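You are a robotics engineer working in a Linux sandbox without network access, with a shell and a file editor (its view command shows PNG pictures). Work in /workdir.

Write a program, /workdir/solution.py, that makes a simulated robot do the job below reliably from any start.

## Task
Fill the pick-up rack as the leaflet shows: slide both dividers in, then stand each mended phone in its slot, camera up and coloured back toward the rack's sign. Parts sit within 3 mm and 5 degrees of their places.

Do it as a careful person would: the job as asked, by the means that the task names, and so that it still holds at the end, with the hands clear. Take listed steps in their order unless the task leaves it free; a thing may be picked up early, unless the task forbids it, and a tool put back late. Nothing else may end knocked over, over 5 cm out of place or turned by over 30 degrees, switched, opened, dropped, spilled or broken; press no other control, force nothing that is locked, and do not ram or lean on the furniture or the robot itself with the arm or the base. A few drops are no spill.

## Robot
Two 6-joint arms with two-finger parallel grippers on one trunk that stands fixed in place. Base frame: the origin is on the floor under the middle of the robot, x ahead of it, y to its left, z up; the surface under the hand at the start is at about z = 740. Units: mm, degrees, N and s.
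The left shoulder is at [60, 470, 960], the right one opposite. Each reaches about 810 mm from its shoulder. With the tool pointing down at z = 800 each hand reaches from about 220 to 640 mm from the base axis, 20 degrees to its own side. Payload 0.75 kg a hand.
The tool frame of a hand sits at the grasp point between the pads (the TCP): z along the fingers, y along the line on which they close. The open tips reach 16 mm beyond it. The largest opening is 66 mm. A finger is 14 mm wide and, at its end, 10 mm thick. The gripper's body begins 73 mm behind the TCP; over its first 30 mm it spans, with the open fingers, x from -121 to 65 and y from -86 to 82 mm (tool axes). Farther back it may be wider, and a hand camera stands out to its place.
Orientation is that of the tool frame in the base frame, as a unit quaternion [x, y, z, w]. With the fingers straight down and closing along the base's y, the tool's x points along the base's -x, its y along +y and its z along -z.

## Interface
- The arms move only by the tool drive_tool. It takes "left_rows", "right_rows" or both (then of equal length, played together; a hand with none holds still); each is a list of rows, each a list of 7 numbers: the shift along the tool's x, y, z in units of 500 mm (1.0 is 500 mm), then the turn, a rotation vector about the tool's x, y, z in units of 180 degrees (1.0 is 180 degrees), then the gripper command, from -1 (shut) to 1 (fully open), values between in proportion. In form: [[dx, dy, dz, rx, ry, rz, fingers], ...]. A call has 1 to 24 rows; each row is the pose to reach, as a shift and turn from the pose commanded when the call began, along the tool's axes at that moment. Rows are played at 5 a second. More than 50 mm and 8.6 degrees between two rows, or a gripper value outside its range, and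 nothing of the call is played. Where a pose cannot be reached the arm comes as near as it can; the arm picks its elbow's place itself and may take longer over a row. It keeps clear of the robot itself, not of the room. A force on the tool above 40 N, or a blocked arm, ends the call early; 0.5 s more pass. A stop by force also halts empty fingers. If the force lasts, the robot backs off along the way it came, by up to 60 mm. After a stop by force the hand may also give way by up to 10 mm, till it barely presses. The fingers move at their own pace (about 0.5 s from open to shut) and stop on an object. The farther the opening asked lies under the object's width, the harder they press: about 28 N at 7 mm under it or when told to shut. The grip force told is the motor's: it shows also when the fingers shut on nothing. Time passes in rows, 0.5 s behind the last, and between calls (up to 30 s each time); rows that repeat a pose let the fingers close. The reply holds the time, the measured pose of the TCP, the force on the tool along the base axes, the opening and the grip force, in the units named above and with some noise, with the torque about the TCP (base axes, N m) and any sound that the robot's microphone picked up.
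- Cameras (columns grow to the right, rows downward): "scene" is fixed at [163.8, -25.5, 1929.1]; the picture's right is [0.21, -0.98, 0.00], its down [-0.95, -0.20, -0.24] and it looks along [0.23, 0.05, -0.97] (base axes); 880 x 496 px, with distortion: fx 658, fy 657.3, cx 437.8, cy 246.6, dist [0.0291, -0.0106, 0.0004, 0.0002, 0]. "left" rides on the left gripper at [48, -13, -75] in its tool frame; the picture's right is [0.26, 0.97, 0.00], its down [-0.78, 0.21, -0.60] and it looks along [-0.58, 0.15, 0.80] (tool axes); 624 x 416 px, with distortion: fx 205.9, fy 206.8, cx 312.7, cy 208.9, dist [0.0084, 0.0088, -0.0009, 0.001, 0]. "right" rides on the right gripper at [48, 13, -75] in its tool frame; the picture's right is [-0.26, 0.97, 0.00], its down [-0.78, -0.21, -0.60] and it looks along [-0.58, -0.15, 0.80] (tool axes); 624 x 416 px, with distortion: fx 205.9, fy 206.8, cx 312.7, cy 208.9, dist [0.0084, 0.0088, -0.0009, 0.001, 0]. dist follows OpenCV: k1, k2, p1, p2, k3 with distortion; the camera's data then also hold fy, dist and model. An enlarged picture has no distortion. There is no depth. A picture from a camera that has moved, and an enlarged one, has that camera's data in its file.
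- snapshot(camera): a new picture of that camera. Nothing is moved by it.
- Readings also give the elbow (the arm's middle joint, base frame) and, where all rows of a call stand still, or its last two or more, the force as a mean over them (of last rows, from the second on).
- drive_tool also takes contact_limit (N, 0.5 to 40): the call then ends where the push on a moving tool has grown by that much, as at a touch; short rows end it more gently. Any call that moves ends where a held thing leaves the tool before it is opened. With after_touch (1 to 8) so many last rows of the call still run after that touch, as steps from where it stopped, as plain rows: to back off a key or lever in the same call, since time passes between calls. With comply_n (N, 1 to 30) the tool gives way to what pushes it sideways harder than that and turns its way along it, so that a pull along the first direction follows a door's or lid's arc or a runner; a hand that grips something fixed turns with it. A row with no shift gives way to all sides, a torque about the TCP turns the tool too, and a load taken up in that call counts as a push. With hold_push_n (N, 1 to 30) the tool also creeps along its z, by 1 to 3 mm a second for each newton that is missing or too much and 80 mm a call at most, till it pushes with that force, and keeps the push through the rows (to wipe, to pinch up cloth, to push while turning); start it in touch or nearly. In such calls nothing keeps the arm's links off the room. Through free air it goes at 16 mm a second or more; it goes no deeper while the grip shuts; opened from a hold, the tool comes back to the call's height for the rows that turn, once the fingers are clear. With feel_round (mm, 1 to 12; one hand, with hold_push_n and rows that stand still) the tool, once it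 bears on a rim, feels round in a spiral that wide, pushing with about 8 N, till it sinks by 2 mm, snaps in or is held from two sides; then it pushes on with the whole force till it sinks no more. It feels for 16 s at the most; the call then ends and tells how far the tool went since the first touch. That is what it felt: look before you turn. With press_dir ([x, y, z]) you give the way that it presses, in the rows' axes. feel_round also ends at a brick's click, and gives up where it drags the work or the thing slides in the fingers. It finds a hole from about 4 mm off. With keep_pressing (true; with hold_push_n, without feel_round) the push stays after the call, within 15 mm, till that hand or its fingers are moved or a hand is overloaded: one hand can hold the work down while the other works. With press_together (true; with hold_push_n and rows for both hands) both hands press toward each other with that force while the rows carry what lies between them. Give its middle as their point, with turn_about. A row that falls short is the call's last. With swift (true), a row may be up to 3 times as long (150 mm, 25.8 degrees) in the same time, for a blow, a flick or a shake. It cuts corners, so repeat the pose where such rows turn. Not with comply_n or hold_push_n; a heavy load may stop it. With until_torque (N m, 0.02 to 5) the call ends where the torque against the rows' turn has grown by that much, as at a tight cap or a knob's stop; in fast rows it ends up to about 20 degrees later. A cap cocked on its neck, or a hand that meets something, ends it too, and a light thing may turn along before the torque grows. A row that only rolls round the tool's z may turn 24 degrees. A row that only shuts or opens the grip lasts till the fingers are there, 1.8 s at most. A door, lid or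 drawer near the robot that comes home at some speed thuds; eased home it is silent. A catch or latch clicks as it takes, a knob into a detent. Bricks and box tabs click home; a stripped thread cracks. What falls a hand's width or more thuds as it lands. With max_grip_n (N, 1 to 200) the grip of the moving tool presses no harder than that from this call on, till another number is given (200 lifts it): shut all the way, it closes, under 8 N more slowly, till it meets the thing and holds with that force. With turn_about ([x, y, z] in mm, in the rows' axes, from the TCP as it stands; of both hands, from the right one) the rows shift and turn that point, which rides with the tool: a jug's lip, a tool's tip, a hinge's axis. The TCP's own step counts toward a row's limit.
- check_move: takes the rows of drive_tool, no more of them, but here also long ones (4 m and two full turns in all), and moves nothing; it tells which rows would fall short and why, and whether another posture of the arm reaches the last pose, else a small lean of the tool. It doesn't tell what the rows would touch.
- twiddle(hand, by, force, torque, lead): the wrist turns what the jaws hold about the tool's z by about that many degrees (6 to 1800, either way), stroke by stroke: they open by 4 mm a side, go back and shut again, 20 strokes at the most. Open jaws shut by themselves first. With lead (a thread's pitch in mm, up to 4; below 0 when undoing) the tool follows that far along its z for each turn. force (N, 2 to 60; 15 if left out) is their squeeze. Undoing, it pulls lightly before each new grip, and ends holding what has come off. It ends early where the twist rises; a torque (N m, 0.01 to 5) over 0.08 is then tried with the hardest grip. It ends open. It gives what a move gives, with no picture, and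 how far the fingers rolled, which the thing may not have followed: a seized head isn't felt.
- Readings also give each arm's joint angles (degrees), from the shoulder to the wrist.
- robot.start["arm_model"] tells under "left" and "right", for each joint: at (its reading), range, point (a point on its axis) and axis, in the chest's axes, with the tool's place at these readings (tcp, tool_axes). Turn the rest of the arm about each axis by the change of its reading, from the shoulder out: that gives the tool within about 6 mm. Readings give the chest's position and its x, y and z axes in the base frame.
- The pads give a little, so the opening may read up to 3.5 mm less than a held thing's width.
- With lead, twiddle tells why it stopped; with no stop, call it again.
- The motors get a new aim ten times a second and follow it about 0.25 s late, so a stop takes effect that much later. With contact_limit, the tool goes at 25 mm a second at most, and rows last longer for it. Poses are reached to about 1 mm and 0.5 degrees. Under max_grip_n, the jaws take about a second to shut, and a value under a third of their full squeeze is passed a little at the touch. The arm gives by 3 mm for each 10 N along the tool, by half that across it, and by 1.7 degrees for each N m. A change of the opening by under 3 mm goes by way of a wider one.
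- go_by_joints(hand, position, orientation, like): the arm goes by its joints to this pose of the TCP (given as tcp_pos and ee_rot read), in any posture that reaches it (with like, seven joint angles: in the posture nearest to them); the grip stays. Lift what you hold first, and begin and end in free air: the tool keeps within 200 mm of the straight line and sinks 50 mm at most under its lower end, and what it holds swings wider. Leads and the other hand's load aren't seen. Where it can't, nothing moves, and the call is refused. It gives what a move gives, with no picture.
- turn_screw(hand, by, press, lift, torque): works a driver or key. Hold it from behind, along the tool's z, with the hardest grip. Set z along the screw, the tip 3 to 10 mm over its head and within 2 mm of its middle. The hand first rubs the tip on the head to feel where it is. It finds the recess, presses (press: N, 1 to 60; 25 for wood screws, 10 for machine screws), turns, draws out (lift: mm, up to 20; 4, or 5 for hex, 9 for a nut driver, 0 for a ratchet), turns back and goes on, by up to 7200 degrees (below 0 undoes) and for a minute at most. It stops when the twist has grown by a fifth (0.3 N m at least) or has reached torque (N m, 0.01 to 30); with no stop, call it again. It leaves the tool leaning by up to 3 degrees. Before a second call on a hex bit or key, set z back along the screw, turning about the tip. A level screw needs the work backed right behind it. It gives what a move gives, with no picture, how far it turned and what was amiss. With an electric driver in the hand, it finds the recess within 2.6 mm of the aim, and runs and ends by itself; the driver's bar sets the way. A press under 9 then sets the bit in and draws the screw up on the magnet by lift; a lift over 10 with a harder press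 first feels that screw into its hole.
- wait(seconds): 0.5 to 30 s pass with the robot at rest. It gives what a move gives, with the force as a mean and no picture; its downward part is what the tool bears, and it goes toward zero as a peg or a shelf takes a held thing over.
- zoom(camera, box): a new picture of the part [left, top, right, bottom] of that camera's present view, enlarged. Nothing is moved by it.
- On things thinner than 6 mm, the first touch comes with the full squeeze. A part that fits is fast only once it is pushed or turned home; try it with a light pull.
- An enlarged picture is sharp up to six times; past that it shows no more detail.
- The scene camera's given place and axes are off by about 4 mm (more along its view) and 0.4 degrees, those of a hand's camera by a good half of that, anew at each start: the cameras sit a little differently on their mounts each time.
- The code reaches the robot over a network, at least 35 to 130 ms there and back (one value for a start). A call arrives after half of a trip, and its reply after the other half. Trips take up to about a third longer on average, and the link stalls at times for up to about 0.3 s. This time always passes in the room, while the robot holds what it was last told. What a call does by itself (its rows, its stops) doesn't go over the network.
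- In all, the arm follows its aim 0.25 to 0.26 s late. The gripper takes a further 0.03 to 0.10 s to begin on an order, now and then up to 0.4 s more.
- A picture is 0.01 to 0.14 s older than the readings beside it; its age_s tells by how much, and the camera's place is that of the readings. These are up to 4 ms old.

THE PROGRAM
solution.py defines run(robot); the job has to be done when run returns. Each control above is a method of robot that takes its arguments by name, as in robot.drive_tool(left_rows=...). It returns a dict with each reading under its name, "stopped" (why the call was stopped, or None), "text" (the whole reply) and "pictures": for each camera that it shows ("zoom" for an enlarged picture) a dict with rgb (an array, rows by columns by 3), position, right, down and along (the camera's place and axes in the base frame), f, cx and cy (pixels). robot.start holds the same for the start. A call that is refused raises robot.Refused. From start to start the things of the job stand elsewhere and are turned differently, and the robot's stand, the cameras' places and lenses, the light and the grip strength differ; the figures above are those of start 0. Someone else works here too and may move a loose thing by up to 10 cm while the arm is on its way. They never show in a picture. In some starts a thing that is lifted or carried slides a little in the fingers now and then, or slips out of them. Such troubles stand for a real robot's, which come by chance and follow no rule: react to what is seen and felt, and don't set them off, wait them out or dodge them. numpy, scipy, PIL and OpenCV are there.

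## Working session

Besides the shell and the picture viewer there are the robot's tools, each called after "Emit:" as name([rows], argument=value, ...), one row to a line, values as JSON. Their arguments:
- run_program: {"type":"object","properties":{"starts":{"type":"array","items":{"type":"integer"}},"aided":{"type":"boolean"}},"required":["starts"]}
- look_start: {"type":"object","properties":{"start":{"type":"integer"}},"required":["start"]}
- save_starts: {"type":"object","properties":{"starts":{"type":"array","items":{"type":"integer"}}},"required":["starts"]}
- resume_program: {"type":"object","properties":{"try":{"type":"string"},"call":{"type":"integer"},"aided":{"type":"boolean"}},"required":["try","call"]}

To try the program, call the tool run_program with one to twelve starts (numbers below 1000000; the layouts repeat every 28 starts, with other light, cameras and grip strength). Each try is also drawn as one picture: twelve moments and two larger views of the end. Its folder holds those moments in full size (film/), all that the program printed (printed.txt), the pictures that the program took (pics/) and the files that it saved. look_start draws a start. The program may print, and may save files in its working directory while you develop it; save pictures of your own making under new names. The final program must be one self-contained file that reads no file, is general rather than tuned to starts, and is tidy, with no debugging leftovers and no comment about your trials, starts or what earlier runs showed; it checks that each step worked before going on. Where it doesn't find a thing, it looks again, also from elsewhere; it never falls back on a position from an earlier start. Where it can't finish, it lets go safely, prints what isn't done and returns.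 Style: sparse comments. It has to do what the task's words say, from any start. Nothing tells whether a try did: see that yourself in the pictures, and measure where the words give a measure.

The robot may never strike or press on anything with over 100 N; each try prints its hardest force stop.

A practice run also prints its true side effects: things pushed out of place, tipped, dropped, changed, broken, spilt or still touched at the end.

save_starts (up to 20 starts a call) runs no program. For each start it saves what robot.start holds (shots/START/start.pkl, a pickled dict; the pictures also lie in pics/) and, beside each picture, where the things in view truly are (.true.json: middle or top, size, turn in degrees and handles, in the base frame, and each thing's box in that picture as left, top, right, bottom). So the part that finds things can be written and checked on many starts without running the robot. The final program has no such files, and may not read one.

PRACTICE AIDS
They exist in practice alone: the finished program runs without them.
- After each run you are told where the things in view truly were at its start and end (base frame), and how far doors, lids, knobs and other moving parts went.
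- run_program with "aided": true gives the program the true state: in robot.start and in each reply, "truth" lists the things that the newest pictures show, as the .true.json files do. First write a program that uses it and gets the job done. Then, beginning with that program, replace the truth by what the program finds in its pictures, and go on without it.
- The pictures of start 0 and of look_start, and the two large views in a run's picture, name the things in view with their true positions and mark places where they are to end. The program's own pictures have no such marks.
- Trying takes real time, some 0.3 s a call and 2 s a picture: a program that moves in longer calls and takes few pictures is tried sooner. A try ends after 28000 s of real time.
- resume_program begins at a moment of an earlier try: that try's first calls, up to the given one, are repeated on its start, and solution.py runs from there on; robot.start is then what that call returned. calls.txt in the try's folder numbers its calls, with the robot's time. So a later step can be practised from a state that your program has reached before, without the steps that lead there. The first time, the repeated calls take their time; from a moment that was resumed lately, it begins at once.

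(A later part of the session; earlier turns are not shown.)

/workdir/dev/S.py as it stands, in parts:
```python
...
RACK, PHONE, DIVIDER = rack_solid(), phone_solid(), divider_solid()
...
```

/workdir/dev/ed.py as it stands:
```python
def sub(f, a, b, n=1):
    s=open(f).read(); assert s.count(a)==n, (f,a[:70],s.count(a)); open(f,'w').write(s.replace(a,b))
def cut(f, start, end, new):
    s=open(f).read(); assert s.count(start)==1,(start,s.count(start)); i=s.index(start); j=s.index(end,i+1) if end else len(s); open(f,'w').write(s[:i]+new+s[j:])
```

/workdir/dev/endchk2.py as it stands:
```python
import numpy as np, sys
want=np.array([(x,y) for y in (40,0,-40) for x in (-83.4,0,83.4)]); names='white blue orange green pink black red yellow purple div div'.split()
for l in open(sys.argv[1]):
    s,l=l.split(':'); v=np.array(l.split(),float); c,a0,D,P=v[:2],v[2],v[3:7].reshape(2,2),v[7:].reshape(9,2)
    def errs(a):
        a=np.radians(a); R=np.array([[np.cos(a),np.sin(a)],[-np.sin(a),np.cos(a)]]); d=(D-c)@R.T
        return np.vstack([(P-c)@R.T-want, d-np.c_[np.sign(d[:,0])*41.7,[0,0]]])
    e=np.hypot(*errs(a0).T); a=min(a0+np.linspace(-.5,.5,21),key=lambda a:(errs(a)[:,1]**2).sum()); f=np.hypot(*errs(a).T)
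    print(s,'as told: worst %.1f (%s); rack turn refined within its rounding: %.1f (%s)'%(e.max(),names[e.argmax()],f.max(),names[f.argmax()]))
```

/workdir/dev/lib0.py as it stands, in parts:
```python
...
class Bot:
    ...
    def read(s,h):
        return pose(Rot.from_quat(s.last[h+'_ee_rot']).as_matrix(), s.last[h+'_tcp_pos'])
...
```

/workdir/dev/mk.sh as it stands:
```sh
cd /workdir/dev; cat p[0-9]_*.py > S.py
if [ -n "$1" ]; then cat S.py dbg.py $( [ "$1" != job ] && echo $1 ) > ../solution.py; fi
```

```bash
cd /workdir/dev; cat > r038.txt <<'E'
2842: 554 -267 -114 537 -305 571 -229 624 -206 590 -284 556 -359 587 -190 554 -267 518 -343 549 -176 516 -252 485 -327
2843: 567 -325 -93 565 -367 570 -284 611 -244 608 -329 601 -411 571 -243 568 -326 562 -408 531 -240 528 -323 524 -406
2845: 539 -213 155 502 -194 577 -230 597 -283 523 -249 448 -212 614 -249 538 -212 463 -177 631 -212 557 -176 481 -140
2846: 504 -242 150 469 -221 541 -263 557 -318 484 -277 412 -234 575 -282 505 -243 433 -199 596 -249 525 -207 451 -166
2847: 446 -371 163 406 -358 486 -383 513 -436 434 -407 352 -384 524 -397 444 -372 365 -346 536 -359 457 -331 377 -309
2849: 525 -338 7 483 -344 567 -333 438 -308 520 -300 603 -287 442 -349 524 -338 606 -329 446 -389 528 -378 613 -367
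2850: 440 -246 103 450 -287 431 -205 421 -337 401 -256 380 -174 459 -328 441 -246 422 -165 499 -318 479 -237 460 -157
2862: 583 -412 -102 574 -453 592 -371 642 -340 623 -422 604 -503 602 -331 582 -412 566 -495 563 -321 543 -403 526 -487
2872: 400 -356 -61 380 -319 421 -392 393 -264 434 -337 474 -409 359 -282 399 -357 442 -429 325 -302 364 -376 405 -449
2876: 438 -268 172 396 -262 479 -273 514 -320 430 -308 350 -295 519 -279 437 -268 354 -258 525 -242 444 -229 359 -217
2907: 593 -270 85 590 -311 597 -227 548 -350 552 -265 559 -180 587 -354 592 -270 599 -185 626 -356 633 -272 639 -192
E
python3 endchk2.py r038.txt; ls ../runs/038_start2852; ls ../runs/038_start2852/pics | head -4; sed -n 100,215p ../runs/038_start2852/calls.txt | cut -c1-40 | paste - - - - | cut -c1-170
```

```text
2842 as told: worst 2.8 (red); rack turn refined within its rounding: 2.5 (red)
2843 as told: worst 2.2 (blue); rack turn refined within its rounding: 2.2 (blue)
2845 as told: worst 2.5 (orange); rack turn refined within its rounding: 2.0 (white)
2846 as told: worst 2.1 (green); rack turn refined within its rounding: 2.1 (green)
2847 as told: worst 2.7 (orange); rack turn refined within its rounding: 2.4 (orange)
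2849 as told: worst 2.1 (black); rack turn refined within its rounding: 2.3 (black)
2850 as told: worst 2.3 (orange); rack turn refined within its rounding: 1.7 (orange)
2862 as told: worst 2.8 (white); rack turn refined within its rounding: 2.2 (purple)
2872 as told: worst 1.6 (white); rack turn refined within its rounding: 1.6 (orange)
2876 as told: worst 2.5 (blue); rack turn refined within its rounding: 2.4 (blue)
2907 as told: worst 3.7 (orange); rack turn refined within its rounding: 3.8 (orange)
calls.txt
film
film.png
pics
printed.txt
solution.py
000_left.json
000_left.png
000_right.json
000_right.png
100 138.1 s drive_tool	101 139.7 s drive_tool	102 144.5 s drive_tool	103 144.6 s zoom
104 144.9 s zoom	105 145.3 s zoom	106 159.4 s drive_tool	107 159.4 s zoom
108 160.7 s drive_tool	109 161.8 s drive_tool	110 163.4 s drive_tool	111 165.3 s drive_tool
112 166.9 s drive_tool	113 171.8 s drive_tool	114 171.8 s zoom	115 172.2 s zoom
116 172.8 s zoom	117 187.8 s drive_tool	118 187.9 s zoom	119 189.2 s drive_tool
120 190.0 s drive_tool	121 191.6 s drive_tool	122 193.6 s drive_tool	123 195.1 s drive_tool
124 200.0 s drive_tool	125 200.0 s zoom	126 200.3 s zoom	127 200.8 s zoom
128 215.2 s drive_tool	129 215.3 s zoom	130 216.5 s drive_tool	131 217.4 s drive_tool
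132 219.2 s drive_tool	133 221.2 s drive_tool	134 223.0 s drive_tool	135 227.8 s drive_tool
136 227.9 s zoom	137 228.3 s zoom	138 228.9 s zoom	139 243.9 s drive_tool
140 243.9 s zoom	141 245.1 s drive_tool	142 246.1 s drive_tool	143 247.7 s drive_tool
144 249.6 s drive_tool	145 251.2 s drive_tool	146 256.1 s drive_tool	147 256.1 s zoom
148 256.4 s zoom	149 256.9 s zoom	150 269.9 s drive_tool	151 270.0 s zoom
152 271.4 s drive_tool	153 272.4 s drive_tool	154 274.2 s drive_tool	155 276.1 s drive_tool
156 277.5 s drive_tool	157 280.6 s drive_tool	158 283.4 s drive_tool	159 283.5 s zoom
160 283.8 s zoom	161 284.6 s zoom	162 297.4 s drive_tool	163 297.4 s zoom
164 298.9 s drive_tool	165 299.9 s drive_tool	166 301.4 s drive_tool	167 303.5 s drive_tool
168 305.1 s drive_tool	169 309.9 s drive_tool	170 310.0 s zoom	171 310.3 s zoom
172 315.5 s drive_tool	173 315.6 s zoom	174 318.3 s drive_tool	175 318.4 s zoom
176 319.7 s drive_tool	177 319.8 s zoom	178 320.6 s drive_tool	179 321.6 s drive_tool
180 322.6 s drive_tool	181 323.6 s drive_tool	182 324.6 s drive_tool	183 325.7 s drive_tool
184 325.8 s zoom	185 329.3 s drive_tool	186 329.4 s zoom	187 329.6 s zoom
188 331.1 s drive_tool	189 331.9 s drive_tool	190 332.9 s drive_tool	191 333.7 s drive_tool
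192 334.6 s drive_tool	193 335.6 s drive_tool	194 336.4 s drive_tool	195 337.2 s drive_tool
196 339.4 s drive_tool	197 339.4 s zoom	198 339.7 s zoom	199 341.0 s drive_tool
200 341.9 s drive_tool	201 342.9 s drive_tool	202 344.0 s drive_tool	203 345.0 s drive_tool
204 345.8 s drive_tool	205 346.5 s drive_tool	206 348.7 s drive_tool	207 348.8 s zoom
208 349.0 s zoom	209 350.4 s drive_tool	210 351.1 s drive_tool	211 352.1 s drive_tool
212 352.9 s drive_tool	213 353.9 s drive_tool	214 354.9 s drive_tool	215 355.6 s drive_tool
```

View /workdir/runs/038_start2852/film.png

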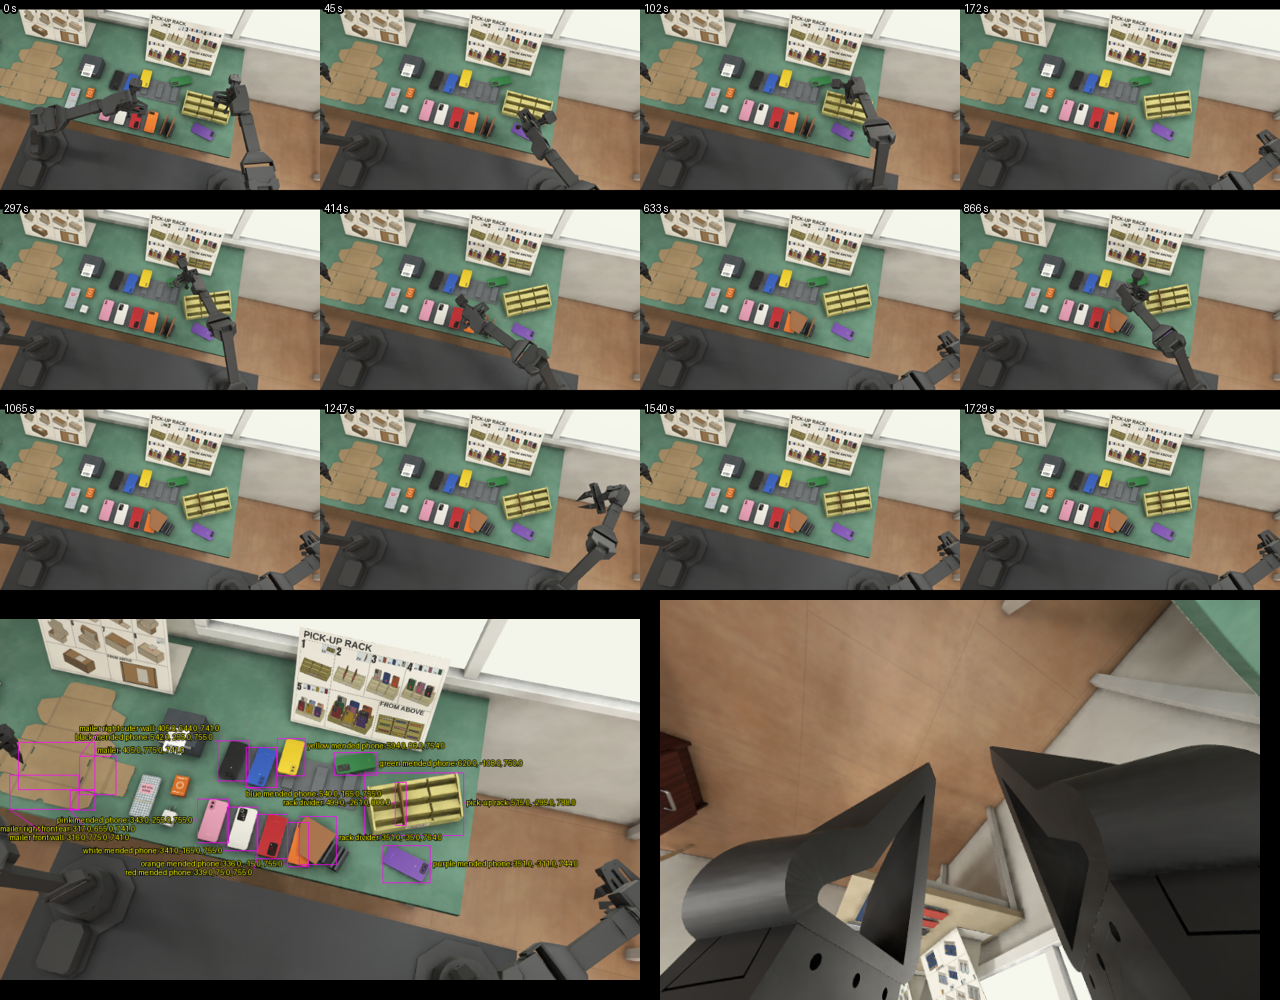

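```bash
cd /workdir; ls dev | head -80; wc -l solution.py; cat dev/r038.txt; cat dev/endchk2.py 2>/dev/null || cat endchk2.py
```

```text
S.py
S_old.py
a.txt
an2.py
an2b.py
an3.py
b.txt
ba0.py
ba1.py
c67.pkl
cal1.py
cal2.py
cal4.pkl
cal5.pkl
cols.pkl
data.py
dbg.py
dv.py
e1.py
e10.py
e11.py
e12.py
e13.py
e14.py
e15.py
e16.py
e17.py
e18.py
e19.py
e2.py
e20.py
e21.py
e22.py
e23.py
e24.py
e25.py
e3.py
e4.py
e5.py
e6.py
e7.py
e8.py
e9.py
ed.py
endchk.py
endchk2.py
fake.py
held.pkl
lag76.pkl
lagdata.py
lib0.py
mk.sh
mont.py
old
overview_colours.pkl
p1_geom.py
p2_things.py
p3_arm.py
p4_vision.py
p5_scene.py
p6_control.py
p7_plan.py
p8_bench.py
p9_job.py
ph5.pkl
r033.txt
r037.txt
r038.txt
r54.pkl
r59.pkl
r67_a.pkl
r67_b.pkl
r67_base.pkl
r95.pkl
r98.pkl
r99.pkl
rackcases.pkl
replay.py
reviews.pkl
reviews_sil.pkl
2468 solution.py
2842: 554 -267 -114 537 -305 571 -229 624 -206 590 -284 556 -359 587 -190 554 -267 518 -343 549 -176 516 -252 485 -327
2843: 567 -325 -93 565 -367 570 -284 611 -244 608 -329 601 -411 571 -243 568 -326 562 -408 531 -240 528 -323 524 -406
2845: 539 -213 155 502 -194 577 -230 597 -283 523 -249 448 -212 614 -249 538 -212 463 -177 631 -212 557 -176 481 -140
2846: 504 -242 150 469 -221 541 -263 557 -318 484 -277 412 -234 575 -282 505 -243 433 -199 596 -249 525 -207 451 -166
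2847: 446 -371 163 406 -358 486 -383 513 -436 434 -407 352 -384 524 -397 444 -372 365 -346 536 -359 457 -331 377 -309
2849: 525 -338 7 483 -344 567 -333 438 -308 520 -300 603 -287 442 -349 524 -338 606 -329 446 -389 528 -378 613 -367
2850: 440 -246 103 450 -287 431 -205 421 -337 401 -256 380 -174 459 -328 441 -246 422 -165 499 -318 479 -237 460 -157
2862: 583 -412 -102 574 -453 592 -371 642 -340 623 -422 604 -503 602 -331 582 -412 566 -495 563 -321 543 -403 526 -487
2872: 400 -356 -61 380 -319 421 -392 393 -264 434 -337 474 -409 359 -282 399 -357 442 -429 325 -302 364 -376 405 -449
2876: 438 -268 172 396 -262 479 -273 514 -320 430 -308 350 -295 519 -279 437 -268 354 -258 525 -242 444 -229 359 -217
2907: 593 -270 85 590 -311 597 -227 548 -350 552 -265 559 -180 587 -354 592 -270 599 -185 626 -356 633 -272 639 -192
import numpy as np, sys
want=np.array([(x,y) for y in (40,0,-40) for x in (-83.4,0,83.4)]); names='white blue orange green pink black red yellow purple div div'.split()
for l in open(sys.argv[1]):
    s,l=l.split(':'); v=np.array(l.split(),float); c,a0,D,P=v[:2],v[2],v[3:7].reshape(2,2),v[7:].reshape(9,2)
    def errs(a):
        a=np.radians(a); R=np.array([[np.cos(a),np.sin(a)],[-np.sin(a),np.cos(a)]]); d=(D-c)@R.T
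        return np.vstack([(P-c)@R.T-want, d-np.c_[np.sign(d[:,0])*41.7,[0,0]]])
    e=np.hypot(*errs(a0).T); a=min(a0+np.linspace(-.5,.5,21),key=lambda a:(errs(a)[:,1]**2).sum()); f=np.hypot(*errs(a).T)
    print(s,'as told: worst %.1f (%s); rack turn refined within its rounding: %.1f (%s)'%(e.max(),names[e.argmax()],f.max(),names[f.argmax()]))
```

```bash
cd /workdir/dev; cat p9_job.py; tail -30 ../runs/038_start2852/printed.txt; tail -15 ../runs/038_start2907/printed.txt
```

```text
# ---------------------------------------------------------------- the hands' skills

CARRY = {"left": [-48, 18, 78, 0, 84], "right": [62, 35, 55, 0, 85]}


def cheapest(costs, fits):
    return next((k for k in np.argsort(costs)[:np.isfinite(costs).sum()] if fits(k)), None)


class Hands:
    def __init__(self, robot):
        self.rig = Rig(robot)
        self.bench = Bench(self.rig)
        self.left, self.right = self.arms = self.rig.left, self.rig.right
        self.rack, self.rng = self.bench.rack, np.random.default_rng(0)
        self.berths = {arm: self.berth(arm) for arm in self.arms}

    def berth(self, arm):
        """Where an empty hand waits: swung outward, as far as it takes to give the scene camera a free view."""
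        eye, shoulder = self.rig.cameras["scene"].T[:3, 3], SHOULDER[arm.side]
        rays = lattice(box(215, 700, -580, 480, TABLE, TABLE), 15) - eye
        poses = [pose(rz(np.copysign(swing, shoulder[1])), shoulder) @ pose(ry(180), (325, 0, 70))
                 for swing in (45, 70, 90, 110)]
        return min(poses, key=lambda T: np.sum(Solid(arm_pieces(arm, arm.joints(T))).cast(eye, rays)[0] < 1))

    def other(self, arm):
        return self.left if arm is self.right else self.right

    def go(self, arm, T, floor=TABLE + 40):
        world = self.bench.world([self.other(arm)], floor=floor)
        x, y = self.bench.edge
        over_table = Solid([box(x + 90, 640, y + 120, 480, 0, 1000)])
        for speed in 0.8 if arm.load else 1, 0.5, 0.4, 0.3, 0.3:
            if not self.rig.drive(arm, find_path(world, arm, arm.joints(T), over_table, self.rng), speed):
                return
            if not arm.stretched():
                break
        raise Trouble(f"the {arm.side} arm was stopped on its way")

    def park(self, arm, floor=TABLE + 40):
        """Out of the way; a load stays over the table."""
        T = arm.tool(np.r_[CARRY[arm.side], arm.q[5]]) if arm.load else self.berths[arm]
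        if apart(arm.tool(), T)[0] > 50:
            self.go(arm, T, floor)

    def go_to_view(self, arm, target, distance, wanted):
        """Takes a camera to a roomy place to see a point from; wanted rates joint angles and camera poses."""
        self.park(self.other(arm))
        turn = Rotation.from_euler("ZYZ", self.rng.uniform([-180, 125, -180], [180, 180, 180], (2000, 3)), True)
        C = np.array([pose(R) for R in turn.as_matrix()]) @ arm.lens
        world = self.bench.world([self.other(arm)])
        for farther in 1, 1.3, 1.7:
            C[:, :3, 3] = target - C[:, :3, :3] @ unit(np.array([0, -0.46, 1])) * distance * farther
            q = arm.joints(C @ inv(arm.lens))
            best = cheapest(strain(q) + duration(q, arm.q) / 30 + wanted(q, C),
                            lambda k: arm_gap(world, arm, q[k], OPEN) > 45)
            if best is not None:
                return self.go(arm, arm.tool(q[best]))
        raise Trouble(f"no place for the {arm.side} camera to look from")

    def look(self, arm, thing, least=0.55):
        """Measures a thing at rest with a hand's camera. The load and the phones in it may hide the rack."""
        here = SimpleNamespace(camera=arm.side, q=arm.q, T=arm.tool() @ arm.lens)
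        slack = np.linalg.norm(self.rig.calibration.doubt(here)[3:])
        view = self.bench.zoom(arm.side, self.bench.extent(thing), 14 + 9 * slack)
        fit = self.bench.measure(thing, view)
        if fit.quality >= least:
            self.bench.note(thing, view, fit)
        elif not (thing is self.rack and arm.load and fit.points < 60):
            raise Trouble(f"the {thing.name} is not where it was")
        return view, fit

    def fit_lens(self, arm):
        """The camera's true place on the hand, from how it sees the fingers."""
        fingers = np.vstack([TIPS * [1, 0, 9], TIPS * [1, 1.6, -1]])
        view = self.rig.zoom(arm.side, apply(arm.tool(), fingers))
        view.blockers = []
        return fit_outline(view, fingers_solid(arm.width), inv(arm.mount), np.diag([2] * 3 + [0.05] * 3),
                           COLOURS["finger"])

    def calibrate(self, arm, thing, distance):
        """Looks at one thing from five different postures; the scene camera shows that it stayed put."""
        lenses, visited, failures, calibration = [], [], 0, self.rig.calibration

        def novelty(q, C):
            if not visited:
                return abs(q[:, 3:] - [0, 80, 0]).sum(1) / 50
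            return -np.linalg.norm((q[:, None] - visited) / [20, 20, 30, 30, 15, 80], axis=2).min(1).clip(0, 4)

        above, before = self.bench.from_above(thing)
        calibration.begin(arm, thing, above, before)
        self.bench.note(thing, above, before)
        arm.opening = OPEN
        while len(visited) - failures < 5:
            self.go_to_view(arm, thing.points().mean(0), distance, novelty)
            visited.append(arm.q)
            if len(lenses) < 3:
                lenses.append(self.fit_lens(arm))
                best = max(lenses, key=lambda fit: fit.quality)
                arm.lens = inv(best.M) if best.quality > 0.5 else arm.mount
            try:
                view, fit = self.look(arm, thing, 0.66 - 0.03 * failures)
                calibration.add(arm, view, fit)
                self.bench.note(thing, view, fit)
            except Trouble:
                failures += 1
                if failures > 3:
                    raise
        self.park(arm)
        after = self.bench.from_above(thing)[1]
        bearings = [unit(apply(fit.M, thing.block).mean(0)) for fit in (before, after)]
        if np.linalg.norm(bearings[0] - bearings[1]) * after.M[2, 3] > 3:
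            raise Trouble(f"the {thing.name} has moved")

    def inspect_load(self, arm, free=True):
        """Measures how the load lies in the fingers: as it was seized, slid a little or, in free air, turned far."""
        thing, grasp = arm.load, arm.grasp
        view = self.bench.zoom(arm.side, apply(arm.load_pose(), thing.hull_points), 30)

        def attempt(slide, turn=0):
            G = arm.seized @ PADS @ pose(ry(turn)) @ inv(PADS)
            root = spread((G @ PADS, [1.2 * slide, 0.8, slide, 3.5 if grasp.width > 20 else 0.6, 1.3 * slide, 0.6]))
            fit = self.bench.fit(thing, view, view.T @ inv(arm.lens) @ inv(G), root)
            between_pads = thing.solid.distance((inv(arm.lens @ fit.M) @ PADS)[:3, 3]) < 6
            return fit._replace(quality=fit.quality * between_pads)

        fit = still = attempt(1)
        if still.points < 25 and not free:
            return
        slid = attempt(6)
        if slid.quality > max(still.quality + 0.04, 0.7 * still.quality + 0.25):
            fit = slid
        if fit.quality < 0.5 and free:
            view = self.bench.zoom(arm.side, apply(arm.tool(), box(-90, 90, -50, 50, -20, 120)))
            turned = max((attempt(7, turn) for turn in range(-80, 81, 20)), key=lambda fit: fit.quality)
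            fit = turned if turned.quality > 0.6 else fit
        arm.askew = arm.askew + 1 if fit.quality < 0.35 else 0
        if arm.askew:
            raise Trouble(f"the {thing.name} lies askew in the {arm.side} hand")
        arm.grasp = grasp._replace(G=inv(arm.lens @ fit.M))
        if fit is not still:
            arm.seized = arm.grasp.G
        thing.pose = arm.load_pose()

    def close_on(self, arm, thing, grasp, look):
        """From the standoff: looks again, moves in and shuts the fingers."""
        clear, wide = overlap(thing.solid, grasp), grasp.width > 20
        depth = bite(grasp.G) if wide and not grasp.final else 7
        tips = TIPS * [1, grasp.opening / OPEN, 1]
        self.rig.line(arm, thing.pose @ grasp.G @ shift(z=-clear - 10))
        look()
        T = thing.pose @ grasp.G

        def miss(back, tolerance):
            return abs((apply(shift(z=back) @ inv(T) @ arm.tool(), tips) - tips) / tolerance).max()

        self.rig.settle(arm, T @ shift(z=-clear), lambda: miss(clear, [4, 1.3 if wide else 2.5, 4]),
                        T @ shift(z=-clear - 12))
        try:
            # A first short step shows whether a fingertip has come down on top of it.
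            spare = depth - 7 if depth > 9 else 0
            for back in [clear - 15] * int(clear > 22 + spare) + [spare]:
                self.rig.settle(arm, T @ shift(z=-back), lambda: miss(back, [6, 2.5, 3 if back else 2]), None,
                                0.25, False, 2)
                if miss(back, [10, 5, np.clip(depth - spare - 2.8, 2, 5) if wide else 5]) > 1:
                    raise Trouble(f"the fingers do not get round the {thing.name}")
            # A deeper hold is firmer, but what the phone lies on may be in the way.
            for back in 0, spare:
                if spare and miss(0, [10, 5, 2.5]) > 1:
                    self.rig.line(arm, T @ shift(z=-back), 0.25, free=False)
            G = inv(thing.pose) @ arm.tool()
            self.rig.grip(arm, 0, ease=True)
            if not arm.holds(grasp):
                raise Trouble(f"the fingers did not get the {thing.name}")
        except Trouble:
            thing.misses.append(T)
            self.let_go(arm, grasp.opening, clear + 25)
            raise
        arm.load, arm.seized, arm.askew = thing, squared(G), 0
        arm.grasp = grasp._replace(G=arm.seized)
        thing.seat, thing.checked, thing.sought, thing.misses = None, False, False, []
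        thing.expect(arm.load_pose())

    def let_go(self, arm, opening, distance):
        arm.load = None
        self.rig.grip(arm, opening)
        self.rig.line(arm, arm.tool() @ shift(z=-distance), 0.4, free=False)

    def put_back(self, arm):
        """Sets a divider down in its stand and a phone on bare table, as low and as level as the grip allows."""
        thing, G, opening = arm.load, arm.grasp.G, arm.grasp.opening
        if thing.solid is DIVIDER:
            P, cost = thing.home @ np.array([pose(rx(lean)) for lean in range(-40, 41, 4)]), 0
            level = apply(thing.home, thing.block)[:, 2].min()
        else:
            tilts = self.rng.normal(size=(5000, 3)) * [1, 1, 0] * self.rng.choice([1, 12, 35], (5000, 1))
            P = np.array([pose(rz(self.rng.uniform(0, 360)) @ rot(tilt) @ ry(self.rng.choice([0, 180])))
                          for tilt in tilts])
            P[:, :2, 3], level = self.rng.uniform(self.bench.edge + 90, [560, 450], (len(P), 2)), TABLE
            cost = 30 * (self.bench.ground_under(apply(P, thing.hull_points), 15) > TABLE).mean(1)
            cost += 14 * (P[:, 2, 2] < 0) + np.linalg.norm(abs(P[:, :2, 3]) - [430, 200], axis=1) / 50
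        lowest = apply(P, np.vstack([thing.block, apply(G, hand_model(round(opening)).solid.points)]))[..., 2].min(1)
        P[:, 2, 3] += level + 2 - lowest
        q = arm.joints(np.array([P @ G, shift(z=50) @ P @ G, P @ G @ shift(z=-40)]))
        load = thing if thing.solid is PHONE else None
        world = self.bench.world([self.other(arm)], floor=TABLE - 30, filled=bool(load))
        best = cheapest(cost + strain(q).max(0) + (P[:, 2, 3] - level) / 2,
                        lambda k: arm_gap(world, arm, q[:, k], opening, arm.grasp, load).min() > (12 if load else 0))
        if best is None:
            raise Trouble(f"no way to lay the {thing.name} down")
        self.go(arm, shift(z=50) @ P[best] @ G)
        self.rig.line(arm, P[best] @ G, 0.2, free=False)
        thing.expect(None)
        self.let_go(arm, opening, 40)

    def ground_costs(self, T, bites):
        """For picking poses: the hand's body must clear the ground, and a fingertip may land on a mat's block."""
        body, heels = apply(T, hand_model(OPEN).body), apply(T, HEELS)
        room = (body[..., 2] - self.bench.ground_under(body, 8)).min(1)
        blocked = (np.minimum(self.bench.ground_under(heels), MAT) - heels[..., 2]).max(1).clip(0)
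        return np.where(room > 0, (8 - room).clip(0) / 1.5, np.inf) + 2 * (5.5 - bites + blocked).clip(0, 4)

    def easiest_pick(self, arm, thing, world, P, costs, least):
        """Which of these poses of a lying phone, each with its cost, is best to pick it up from; None if none."""
        grasps = top_grasps(thing.pose)
        G = np.array([grasp.G for grasp in grasps]).reshape(-1, 4, 4)
        costs = costs[:, None] + [grasp.cost for grasp in grasps] + self.ground_costs(thing.pose @ G, bite(G))
        q = arm.joints(P[:, None] @ np.array([G, G @ shift(z=-STANDOFF)])[:, None]).reshape(2, -1, 6)
        best = cheapest(costs.ravel() + strain(q).max(0), lambda k: arm_gap(world, arm, q[:, k], OPEN).min() > least)
        return None if best is None else best // len(G)

    def hemmed_in(self, thing, filled):
        """Whether a phone lies near the rack, as it is or filled, and neither hand can get at it there."""
        if thing.pose is None or not self.bench.loose(thing) or apart(thing.pose, self.rack.pose)[0] > 320:
            return False
        loose = [t for t in self.bench.phones + self.bench.dividers if self.bench.loose(t)]
        world = self.bench.world(but=loose, floor=TABLE - 30, filled=filled)
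        return all(self.easiest_pick(arm, thing, world, thing.pose[None], np.zeros(1), -2) is None for arm in self.arms)

    def drag_moves(self, arm, thing, world):
        """Straight moves over bare table toward where a phone is easy to pick up, the best first."""
        lengths = np.arange(12, 260, 12)
        moves = np.array([[pose(p=length * rz(angle)[:, 0]) for length in lengths] for angle in range(0, 360, 8)])
        P = moves @ thing.pose
        points, gap = apply(P, thing.hull_points), world.distance(apply(thing.pose, thing.hull_points)).min()
        raised = (self.bench.ground_under(points) > TABLE) & (PHONE.distance(apply(inv(thing.pose), points)) > 8)
        squeeze = (min(gap, 10) - world.distance(points).min(-1)).clip(0)
        cost = np.where(squeeze < 9, 2 * squeeze + 60 * raised.mean(-1), np.inf)
        cost = np.maximum.accumulate(cost, 1) + lengths / 15 + self.rng.uniform(0, 4, (len(P), 1))
        free = (cost < np.inf) & (lengths > 20) & (P[..., :2, 3] > self.bench.edge + 50).all(-1)
        moves, cost = moves[free][:, :3, 3], cost[free]
        best = self.easiest_pick(arm, thing, world, P[free], cost + 20 * (np.linalg.norm(moves, axis=1) < 30), 3)
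        if best is None:
            return []
        left = np.linalg.norm(moves - moves[best], axis=1)
        return [moves[k] for k in np.argsort(cost + left / 3) if left[k] < np.linalg.norm(moves[best]) - 10]

    def plan_drag(self, arm, thing):
        """Where the fingertips press on a phone and where they take it, or None."""
        def usable(presses, way, most):
            q = arm.joints(np.array([pose(p=p) @ T[presses] for p in [*way, way[-1] + [0, 0, 40]]]))
            cost = strain(q).max(0) + abs(PRESS_OPTIONS[presses]) @ [0.15, 0.06, 0, 0.1]
            order = np.argsort(cost)[:min(most, np.isfinite(cost).sum())]
            return presses[order][arm_gap(world, arm, q[:, order], 0).min(0) > 0] if len(order) else order
< truncated lines 267-616 >
...e front wall.
                lean = ENTRY_LEAN + along
                steps = [self.over(thing, (across, -3 - along, rim + z), lean) for z in (6, -10, -18)]
                steps += [self.over(thing, (0, 2 + along, z), lean) for z in (52, 33, 26, 18)]
                steps.append(self.over(thing, (0, 0, 6), 1))
            else:
                steps = [self.over(thing, (0, across, z)) for z in (rim + 8, rim - 8, rim - 16)]
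                steps.append(self.over(thing, (0, 0, 6)))
            self.hover(thing, steps[0], [0.9, 2.2, 3.5] if divider else [3, 1.2, 3.5], True)
            if all(self.lower(thing, step, attempt / 2) for step in steps[1:]):
                return self.seat(thing)
            self.rig.line(arm, shift(z=17) @ steps[0], 0.3, free=False)
        arm.grasp = arm.grasp._replace(final=not divider)
        raise Trouble(f"the {thing.name} does not go in")

    def seat(self, thing, by_sight=True):
        """Sets the load down in the middle of its slot, lets go and measures how it stands."""
        arm, phone = self.right, thing.solid is PHONE

        def error():
            return self.foot_error(thing, self.over(thing, (0, 0, 0))).mean(0)

        for attempt in range(4 if phone else 1):
            if phone:
                if by_sight:
                    self.inspect_load(arm, free=False)
                    self.look(arm, self.rack, 0.36)
                    if (abs(error()[:2]) > [14, 7]).any():
                        raise Trouble(f"the {thing.name} seems to be beside its slot")
                if attempt and abs(error() / [0.9, 1.3, 4]).max() < 1 + 0.3 * attempt:
                    break
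                self.hover(thing, self.over(thing, (0, 0, 5)), [0.9, 1.5, 4], False)
            self.rig.line(arm, self.over(thing, (0, 0, -2.5)), 0.2, free=False)
        if error()[2] > 8:
            raise Trouble(f"the {thing.name} does not go home")
        thing.seat = inv(self.rack.pose) @ arm.load_pose()
        thing.expect(arm.load_pose())
        self.let_go(arm, self.release_opening(thing, arm.grasp), 45)
        self.review(thing)

    def release_opening(self, thing, grasp):
        """An opening that leaves the fingers about as much room outside as inside."""
        world, T = self.bench.world(but=[thing], floor=TABLE), thing.pose @ grasp.G
        extra = max(e for e in (10, 14, 18) if e == 10 or hand_gap(world, T, grasp.width + e, 0) > e / 2 - 2.5)
        return min(grasp.width + extra, OPEN)

    def check(self, thing, view):
        """A thing's pose in the rack, by a picture in which the rack has just been measured; None if it is unseen."""
        home = self.rack.pose @ thing.place
        if thing.solid is DIVIDER:
            fit = self.bench.fit(thing, view, home, np.diag([0.6, 1.2, 2, 0.6, 0.8, 0.4]))
        else:
            # A phone either stands upright or has tipped over against one wall of its slot.
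            foot = home @ shift(np.clip((thing.seat - thing.place)[0, 3], -10, 10), -62.5)
            fit, *tipped = (self.bench.fit(thing, view, foot @ pose(rx(lean), (0, 0, -0.3 * lean)) @ shift(y=62.5),
                                           spread((shift(y=-62.5), [3.5, 0.3, 1.2, 0.2 + abs(lean) / 5, 0.6, 0.2])))
                            for lean in (0, 5, -5))
            fit = max([fit] + [f for f in tipped if f.quality > fit.quality + 0.08], key=lambda f: f.quality)
        return inv(self.rack.pose) @ view.T @ fit.M if fit.quality > 0.55 else None

    def rack_views(self, thing):
        """Pictures in which the rack has been measured, each from another side."""
        for aside in 0, 0.4, -0.4:
            if thing.solid is DIVIDER:
                self.go_beside(thing)
            else:
                self.go_in_front(aside)
            yield self.look(self.right, self.rack, 0.45)[0]
            if thing.solid is PHONE and not aside:
                for arm in self.arms:
                    self.park(arm)
                yield from filter(None, [self.bench.survey_rack()])

    def review(self, thing):
        """Measures a thing in the rack, and the phones that a hand may have brushed, till two sightings agree."""
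        def gap(pair):
            return np.dot(apart(*pair), [1, 0.4])

        thing.checked = False
        sightings = {t: [t.seat] * t.checked for t in self.bench.riders(self.rack) if t is thing or t.solid is PHONE}
        unseen = set(sightings)
        for view in self.rack_views(thing):
            for each, seats in list(sightings.items()):
                seat = self.check(each, view)
                if seat is not None:
                    seats.append(seat)
                    unseen.discard(each)
                    pair = min(combinations(seats, 2), key=gap, default=(seat, seat))
                    each.seat = between(*pair, 0.5) if gap(pair) < 3 else seat
                    each.expect(self.rack.pose @ each.seat)
                    if len(seats) > 1 and gap(pair) < 1.7:
                        del sightings[each]
            if not sightings:
                break
        for each in self.bench.riders(self.rack):
            if each is thing or each.solid is PHONE:
                each.checked = each not in unseen
        if not thing.checked:
            thing.pose = thing.seat = None
            raise Trouble(f"the {thing.name} does not stand in its slot")

    def straighten(self, thing):
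        """Takes hold of a thing in its slot, shifts it by what it was seen to be off and sets it down again."""
        arm, grasps = self.right, DIVIDER_GRASPS if thing.solid is DIVIDER else TAKES[len(RELAYS):]
        cost = self.final_costs(thing, grasps) + [grasp.cost for grasp in grasps]
        if cost.min() == np.inf:
            raise Trouble(f"no room to take the {thing.name} again")
        T = thing.pose @ np.array([grasp.G for grasp in grasps])
        grasp = grasps[np.argmin(cost + thing.miss_costs(T) + duration(arm.joints(T), arm.q) / 4)]
        grasp = grasp._replace(opening=self.release_opening(thing, grasp))
        self.park(self.left)
        arm.opening = grasp.opening
        self.go(arm, thing.pose @ grasp.G @ shift(z=-50))
        self.close_on(arm, thing, grasp, lambda: self.look(arm, thing, 0.45))
        self.rig.line(arm, shift(z=5) @ arm.tool(), 0.25, free=False)
        self.seat(thing, by_sight=False)

    def place(self, thing):
        """Does whatever is left to do, from wherever the thing is."""
        again, phone = 0, thing.solid is PHONE
        for _ in range(16):
            holder = self.bench.holder(thing)
            if holder and (holder.askew > 1 or not phone and not holder.grasp.final):
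                self.put_back(holder)
                self.recover()
            elif holder and phone and thing.end < 1:
                self.show(holder)
            elif holder is self.right and holder.grasp.final:
                self.insert(thing)
            elif holder:
                self.hand_over(holder)
            elif thing.pose is None:
                self.search(thing)
            elif thing.seat is None:
                self.pick(thing)
            elif not thing.checked:
                self.review(thing)
            elif thing.in_place(2.1 + 0.2 * again if phone else 3, 3.5):
                return
            else:
                again += 1
                self.straighten(thing)
        raise Trouble(f"the {thing.name} does not come to its place")

    def fetch(self, thing):
        """Moves a phone to where it can still be reached when its turn comes."""
        for _ in range(14):
            if self.bench.holder(thing):
                self.put_back(self.bench.holder(thing))
            elif thing.pose is None:
                self.search(thing)
            elif self.hemmed_in(thing, True):
                self.pick(thing)
            else:
                return

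    def search(self, thing):
        """Looks for a thing on the table, then with the hands' cameras. Once handled, it may be face down or seated."""
        def found(camera):
            top, sides = self.bench.overview(camera), 1 + (thing.solid is PHONE and thing.home is not None)
            return any(self.bench.find(thing, top, face_down=side) for side in range(sides))

        for arm in self.arms:
            self.park(arm)
        if found("scene"):
            return
        if thing.home is not None and not thing.sought:
            thing.seat, thing.pose, thing.sought = thing.place, self.rack.pose @ thing.place, True
            return self.review(thing)
        for arm, side in (self.right, -1), (self.left, 1):
            for x, y in () if arm.load else ((480, 120), (480, 400)):
                self.go_to_view(arm, np.array([x, side * y, TABLE]), 330, lambda q, C: 10 * C[:, 2, 2])
                if found(arm.side):
                    return
        thing.blanks = []
        raise Trouble(f"the {thing.name} is not to be seen")

    def back_off(self):
        """Draws a load straight out of the rack, and empty fingers straight back from what they are near."""
        for arm in sorted(self.arms, key=lambda arm: arm.load is not None):
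            try:
                if arm.load:
                    rise = self.over(arm.load, (0, 0, entry(arm.load) + 25))[:3, 3] - arm.tool()[:3, 3]
                    if arm is self.right and np.linalg.norm(rise[:2]) < 80 and rise[2] > 5:
                        self.rig.line(arm, shift(z=rise[2]) @ arm.tool(), 0.3, free=False)
                elif arm_gap(self.bench.world([self.other(arm)]), arm, arm.q, arm.width) < 15:
                    self.let_go(arm, min(max(arm.opening, arm.width + 10, 18), OPEN), 50)
            except Trouble as trouble:
                print(f"Backing off another way: {trouble}.")
            self.park(arm)

    def recover(self):
        self.back_off()
        self.bench.survey()

    def persist(self, step, *things):
        for attempt in range(6):
            try:
                if attempt:
                    self.recover()
                return step(*things)
            except (Trouble, ValueError) as trouble:
                if attempt == 5:
                    raise Trouble(trouble)
                print(f"Trying again: {trouble}.")

    def calibrate_on_best(self, arm):
        bright = [t for t in self.bench.resting() if t.solid is PHONE and t.colour != "black"]
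        if arm is self.right and self.rack.pose is not None:
            self.calibrate(arm, self.rack, 300)
        elif bright:
            handy = [400, SHOULDER[arm.side][1] / 2]
            self.calibrate(arm, min(bright, key=lambda t: np.linalg.norm(t.pose[:2, 3] - handy)), 210)
        else:
            raise Trouble("no phone is to be seen")

    def prepare(self):
        for arm in self.right, self.left:
            self.rig.anchor(arm)
            self.park(arm, TABLE + 120)
        self.bench.survey()

    def steps(self):
        """The leaflet's steps; within each, what stands farthest comes first."""
        def reach(thing):
            return np.linalg.norm((self.rack.pose @ thing.place)[:2, 3] - SHOULDER["right"][:2])

        return [sorted(step, key=reach, reverse=True) for step in [self.bench.dividers] + self.bench.rows]

    def pair_dividers(self):
        """The divider that stands nearer can be held in more ways, so it goes into the farther groove."""
        poses = [divider.pose for divider in self.bench.dividers]
        if all(T is not None for T in poses):
            poses.sort(key=lambda T: np.linalg.norm(T[:3, 3] - SHOULDER["right"]))
            for divider, T in zip(self.steps()[0], poses):
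                divider.pose = T

    def do_step(self, number):
        def undone():
            return [t for t in self.steps()[number] if not t.in_place(2.4 if t.solid is PHONE else 3, 4)]

        if undone():
            self.attempt(self.draw_rack_near)
            for phone in self.bench.phones:
                if not phone.fetched and self.hemmed_in(phone, True):
                    phone.fetched = True
                    self.attempt(self.fetch, phone)
        for thing in undone():
            self.attempt(self.place, thing)

    def work(self):
        self.persist(self.prepare)
        for arm in self.right, self.left:
            self.persist(self.calibrate_on_best, arm)
        self.persist(self.bench.survey)
        if self.rack.pose is None:
            self.persist(self.search, self.rack)
        self.pair_dividers()
        for number in 3 * [0, 1, 2, 3]:
            for _ in range(3):
                self.do_step(number)
            if not all(divider.checked for divider in self.bench.dividers):
                raise Trouble("the dividers are not in")

    def attempt(self, step, *things):
        try:
            self.persist(step, *things)
        except Trouble as trouble:
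            self.setbacks += 1
            if self.setbacks > 4:
                raise
            print(f"Leaving it for now: {trouble}.")
            self.leave()

    def leave(self):
        """Empties the hands and takes them clear."""
        try:
            self.persist(self.empty_hands)
        except Trouble as trouble:
            print(f"The hands are not clear: {trouble}.")

    def empty_hands(self):
        self.back_off()
        for arm in self.arms:
            if arm.load:
                self.put_back(arm)
                self.recover()


def run(robot):
    job = Job(robot)
    try:
        job.work()
    except Trouble as trouble:
        print(f"Giving up: {trouble}.")
    job.leave()
    undone = [thing.name for thing in job.bench.dividers + job.bench.phones if not thing.in_place()]
    print("Not in place: " + ", ".join(undone) + "." if undone else "The rack is filled.")
Trying again: the right divider does not go in.
Trying again: the right divider does not stand in its slot.
Trying again: the right divider is not to be seen.
Trying again: the right divider is not where it was.
Trying again: the right divider is not where it was.
Leaving it for now: the right divider is not to be seen.
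Trying again: the fingers do not get round the left divider.
Trying again: the right divider is not to be seen.
Trying again: the right divider is not to be seen.
Trying again: the right divider is not where it was.
Trying again: the right divider is not to be seen.
Trying again: the right divider is not to be seen.
Leaving it for now: the right divider is not where it was.
Trying again: the right divider is not to be seen.
Trying again: the right divider is not where it was.
Trying again: the right divider is not to be seen.
Trying again: the right divider is not to be seen.
Trying again: the right divider is not to be seen.
Leaving it for now: the right divider is not where it was.
Giving up: the dividers are not in.
Not in place: right divider, white phone, blue phone, orange phone, green phone, pink phone, black phone, red phone, yellow phone, purple phone.
Trying again: the purple phone has left the right hand.
The rack is filled.
```

```bash
cd /workdir; for d in runs/038_*; do echo $d $(wc -l < $d/calls.txt) $(ls $d/pics | grep -c png) $(tail -1 $d/calls.txt | cut -c1-60); done; grep -n "def " dev/p8_bench.py; nproc
```

```text
runs/038_start2842 766 273 766 1046.7 s zoom
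runs/038_start2843 684 262 684 1007.0 s zoom
runs/038_start2845 617 237 617 909.1 s zoom
runs/038_start2846 626 239 626 878.2 s zoom
runs/038_start2847 811 284 811 1213.8 s drive_tool
runs/038_start2849 786 278 786 1131.3 s drive_tool
runs/038_start2850 879 410 879 1218.9 s zoom
runs/038_start2852 1992 1672 1992 1729.1 s drive_tool
runs/038_start2862 732 270 732 1051.6 s zoom
runs/038_start2872 697 256 697 1002.6 s zoom
runs/038_start2876 712 259 712 990.4 s zoom
runs/038_start2907 749 266 749 1107.6 s zoom
16:def laid_flat(T):
21:    def __init__(self, name, solid, colour, place=None):
31:    def expect(self, T, doubt=FINE):
34:    def points(self):
37:    def weigh_ends(self, evidence):
43:    def miss_costs(self, T):
48:    def error(self):
53:    def in_place(self, distance=3.0, angle=5.0):
58:    def __init__(self, rig):
70:    def holder(self, thing):
73:    def loose(self, thing):
76:    def racked(self, thing):
79:    def resting(self, *but):
82:    def riders(self, thing):
85:    def extent(self, thing):
88:    def world(self, arms=(), but=(), floor=TABLE + 40, filled=False):
104:    def zoom(self, camera, points, margin=12):
112:    def fit(self, thing, view, T, root):
133:    def off_colour(self, thing, view, M):
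139:    def measure(self, thing, view):
156:    def note(self, thing, view, fit):
177:    def from_above(self, thing):
184:    def free(self, top, *but):
191:    def on_table(self, top, margin=0):
194:    def survey_ground(self, top):
202:    def ground_under(self, points, reach=0):
207:    def survey_table(self, top):
225:    def survey_printer(self, top):
234:    def likely_poses(self, thing, top, face_down, hints):
255:    def merit(self, thing, top, view, fit):
270:    def find(self, thing, top, least=0.5, face_down=False, hints=()):
291:    def overview(self, camera="scene"):
294:    def survey_rack(self):
306:    def survey(self):
2
```

```bash
cd /workdir/dev; cat > e26.py <<'EOF'
from ed import *
sub('p9_job.py', '''            if self.setbacks > 4:
                raise
''', '''            if self.setbacks > 4 or any(thing.solid is DIVIDER and thing.pose is None for thing in things):
                raise
''')
EOF
python3 e26.py && sh mk.sh; diff S.py ../solution.py; cp S.py ../solution.py; cd ..; python3 -c "import ast;ast.parse(open('solution.py').read());print('ok')"; python3 -c "import solution; print('import ok')"; awk 'length>120' solution.py | wc -l; grep -n "self.attempt(" solution.py; mkdir -p dev/old/v18; cp dev/p[0-9]_*.py dev/old/v18/
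```

```text
2440c2440
<             if self.setbacks > 4 or any(thing.solid is DIVIDER and thing.pose is None for thing in things):
---
>             if self.setbacks > 4:
ok
import ok
0
2413:            self.attempt(self.draw_rack_near)
2417:                    self.attempt(self.fetch, phone)
2419:            self.attempt(self.place, thing)
```

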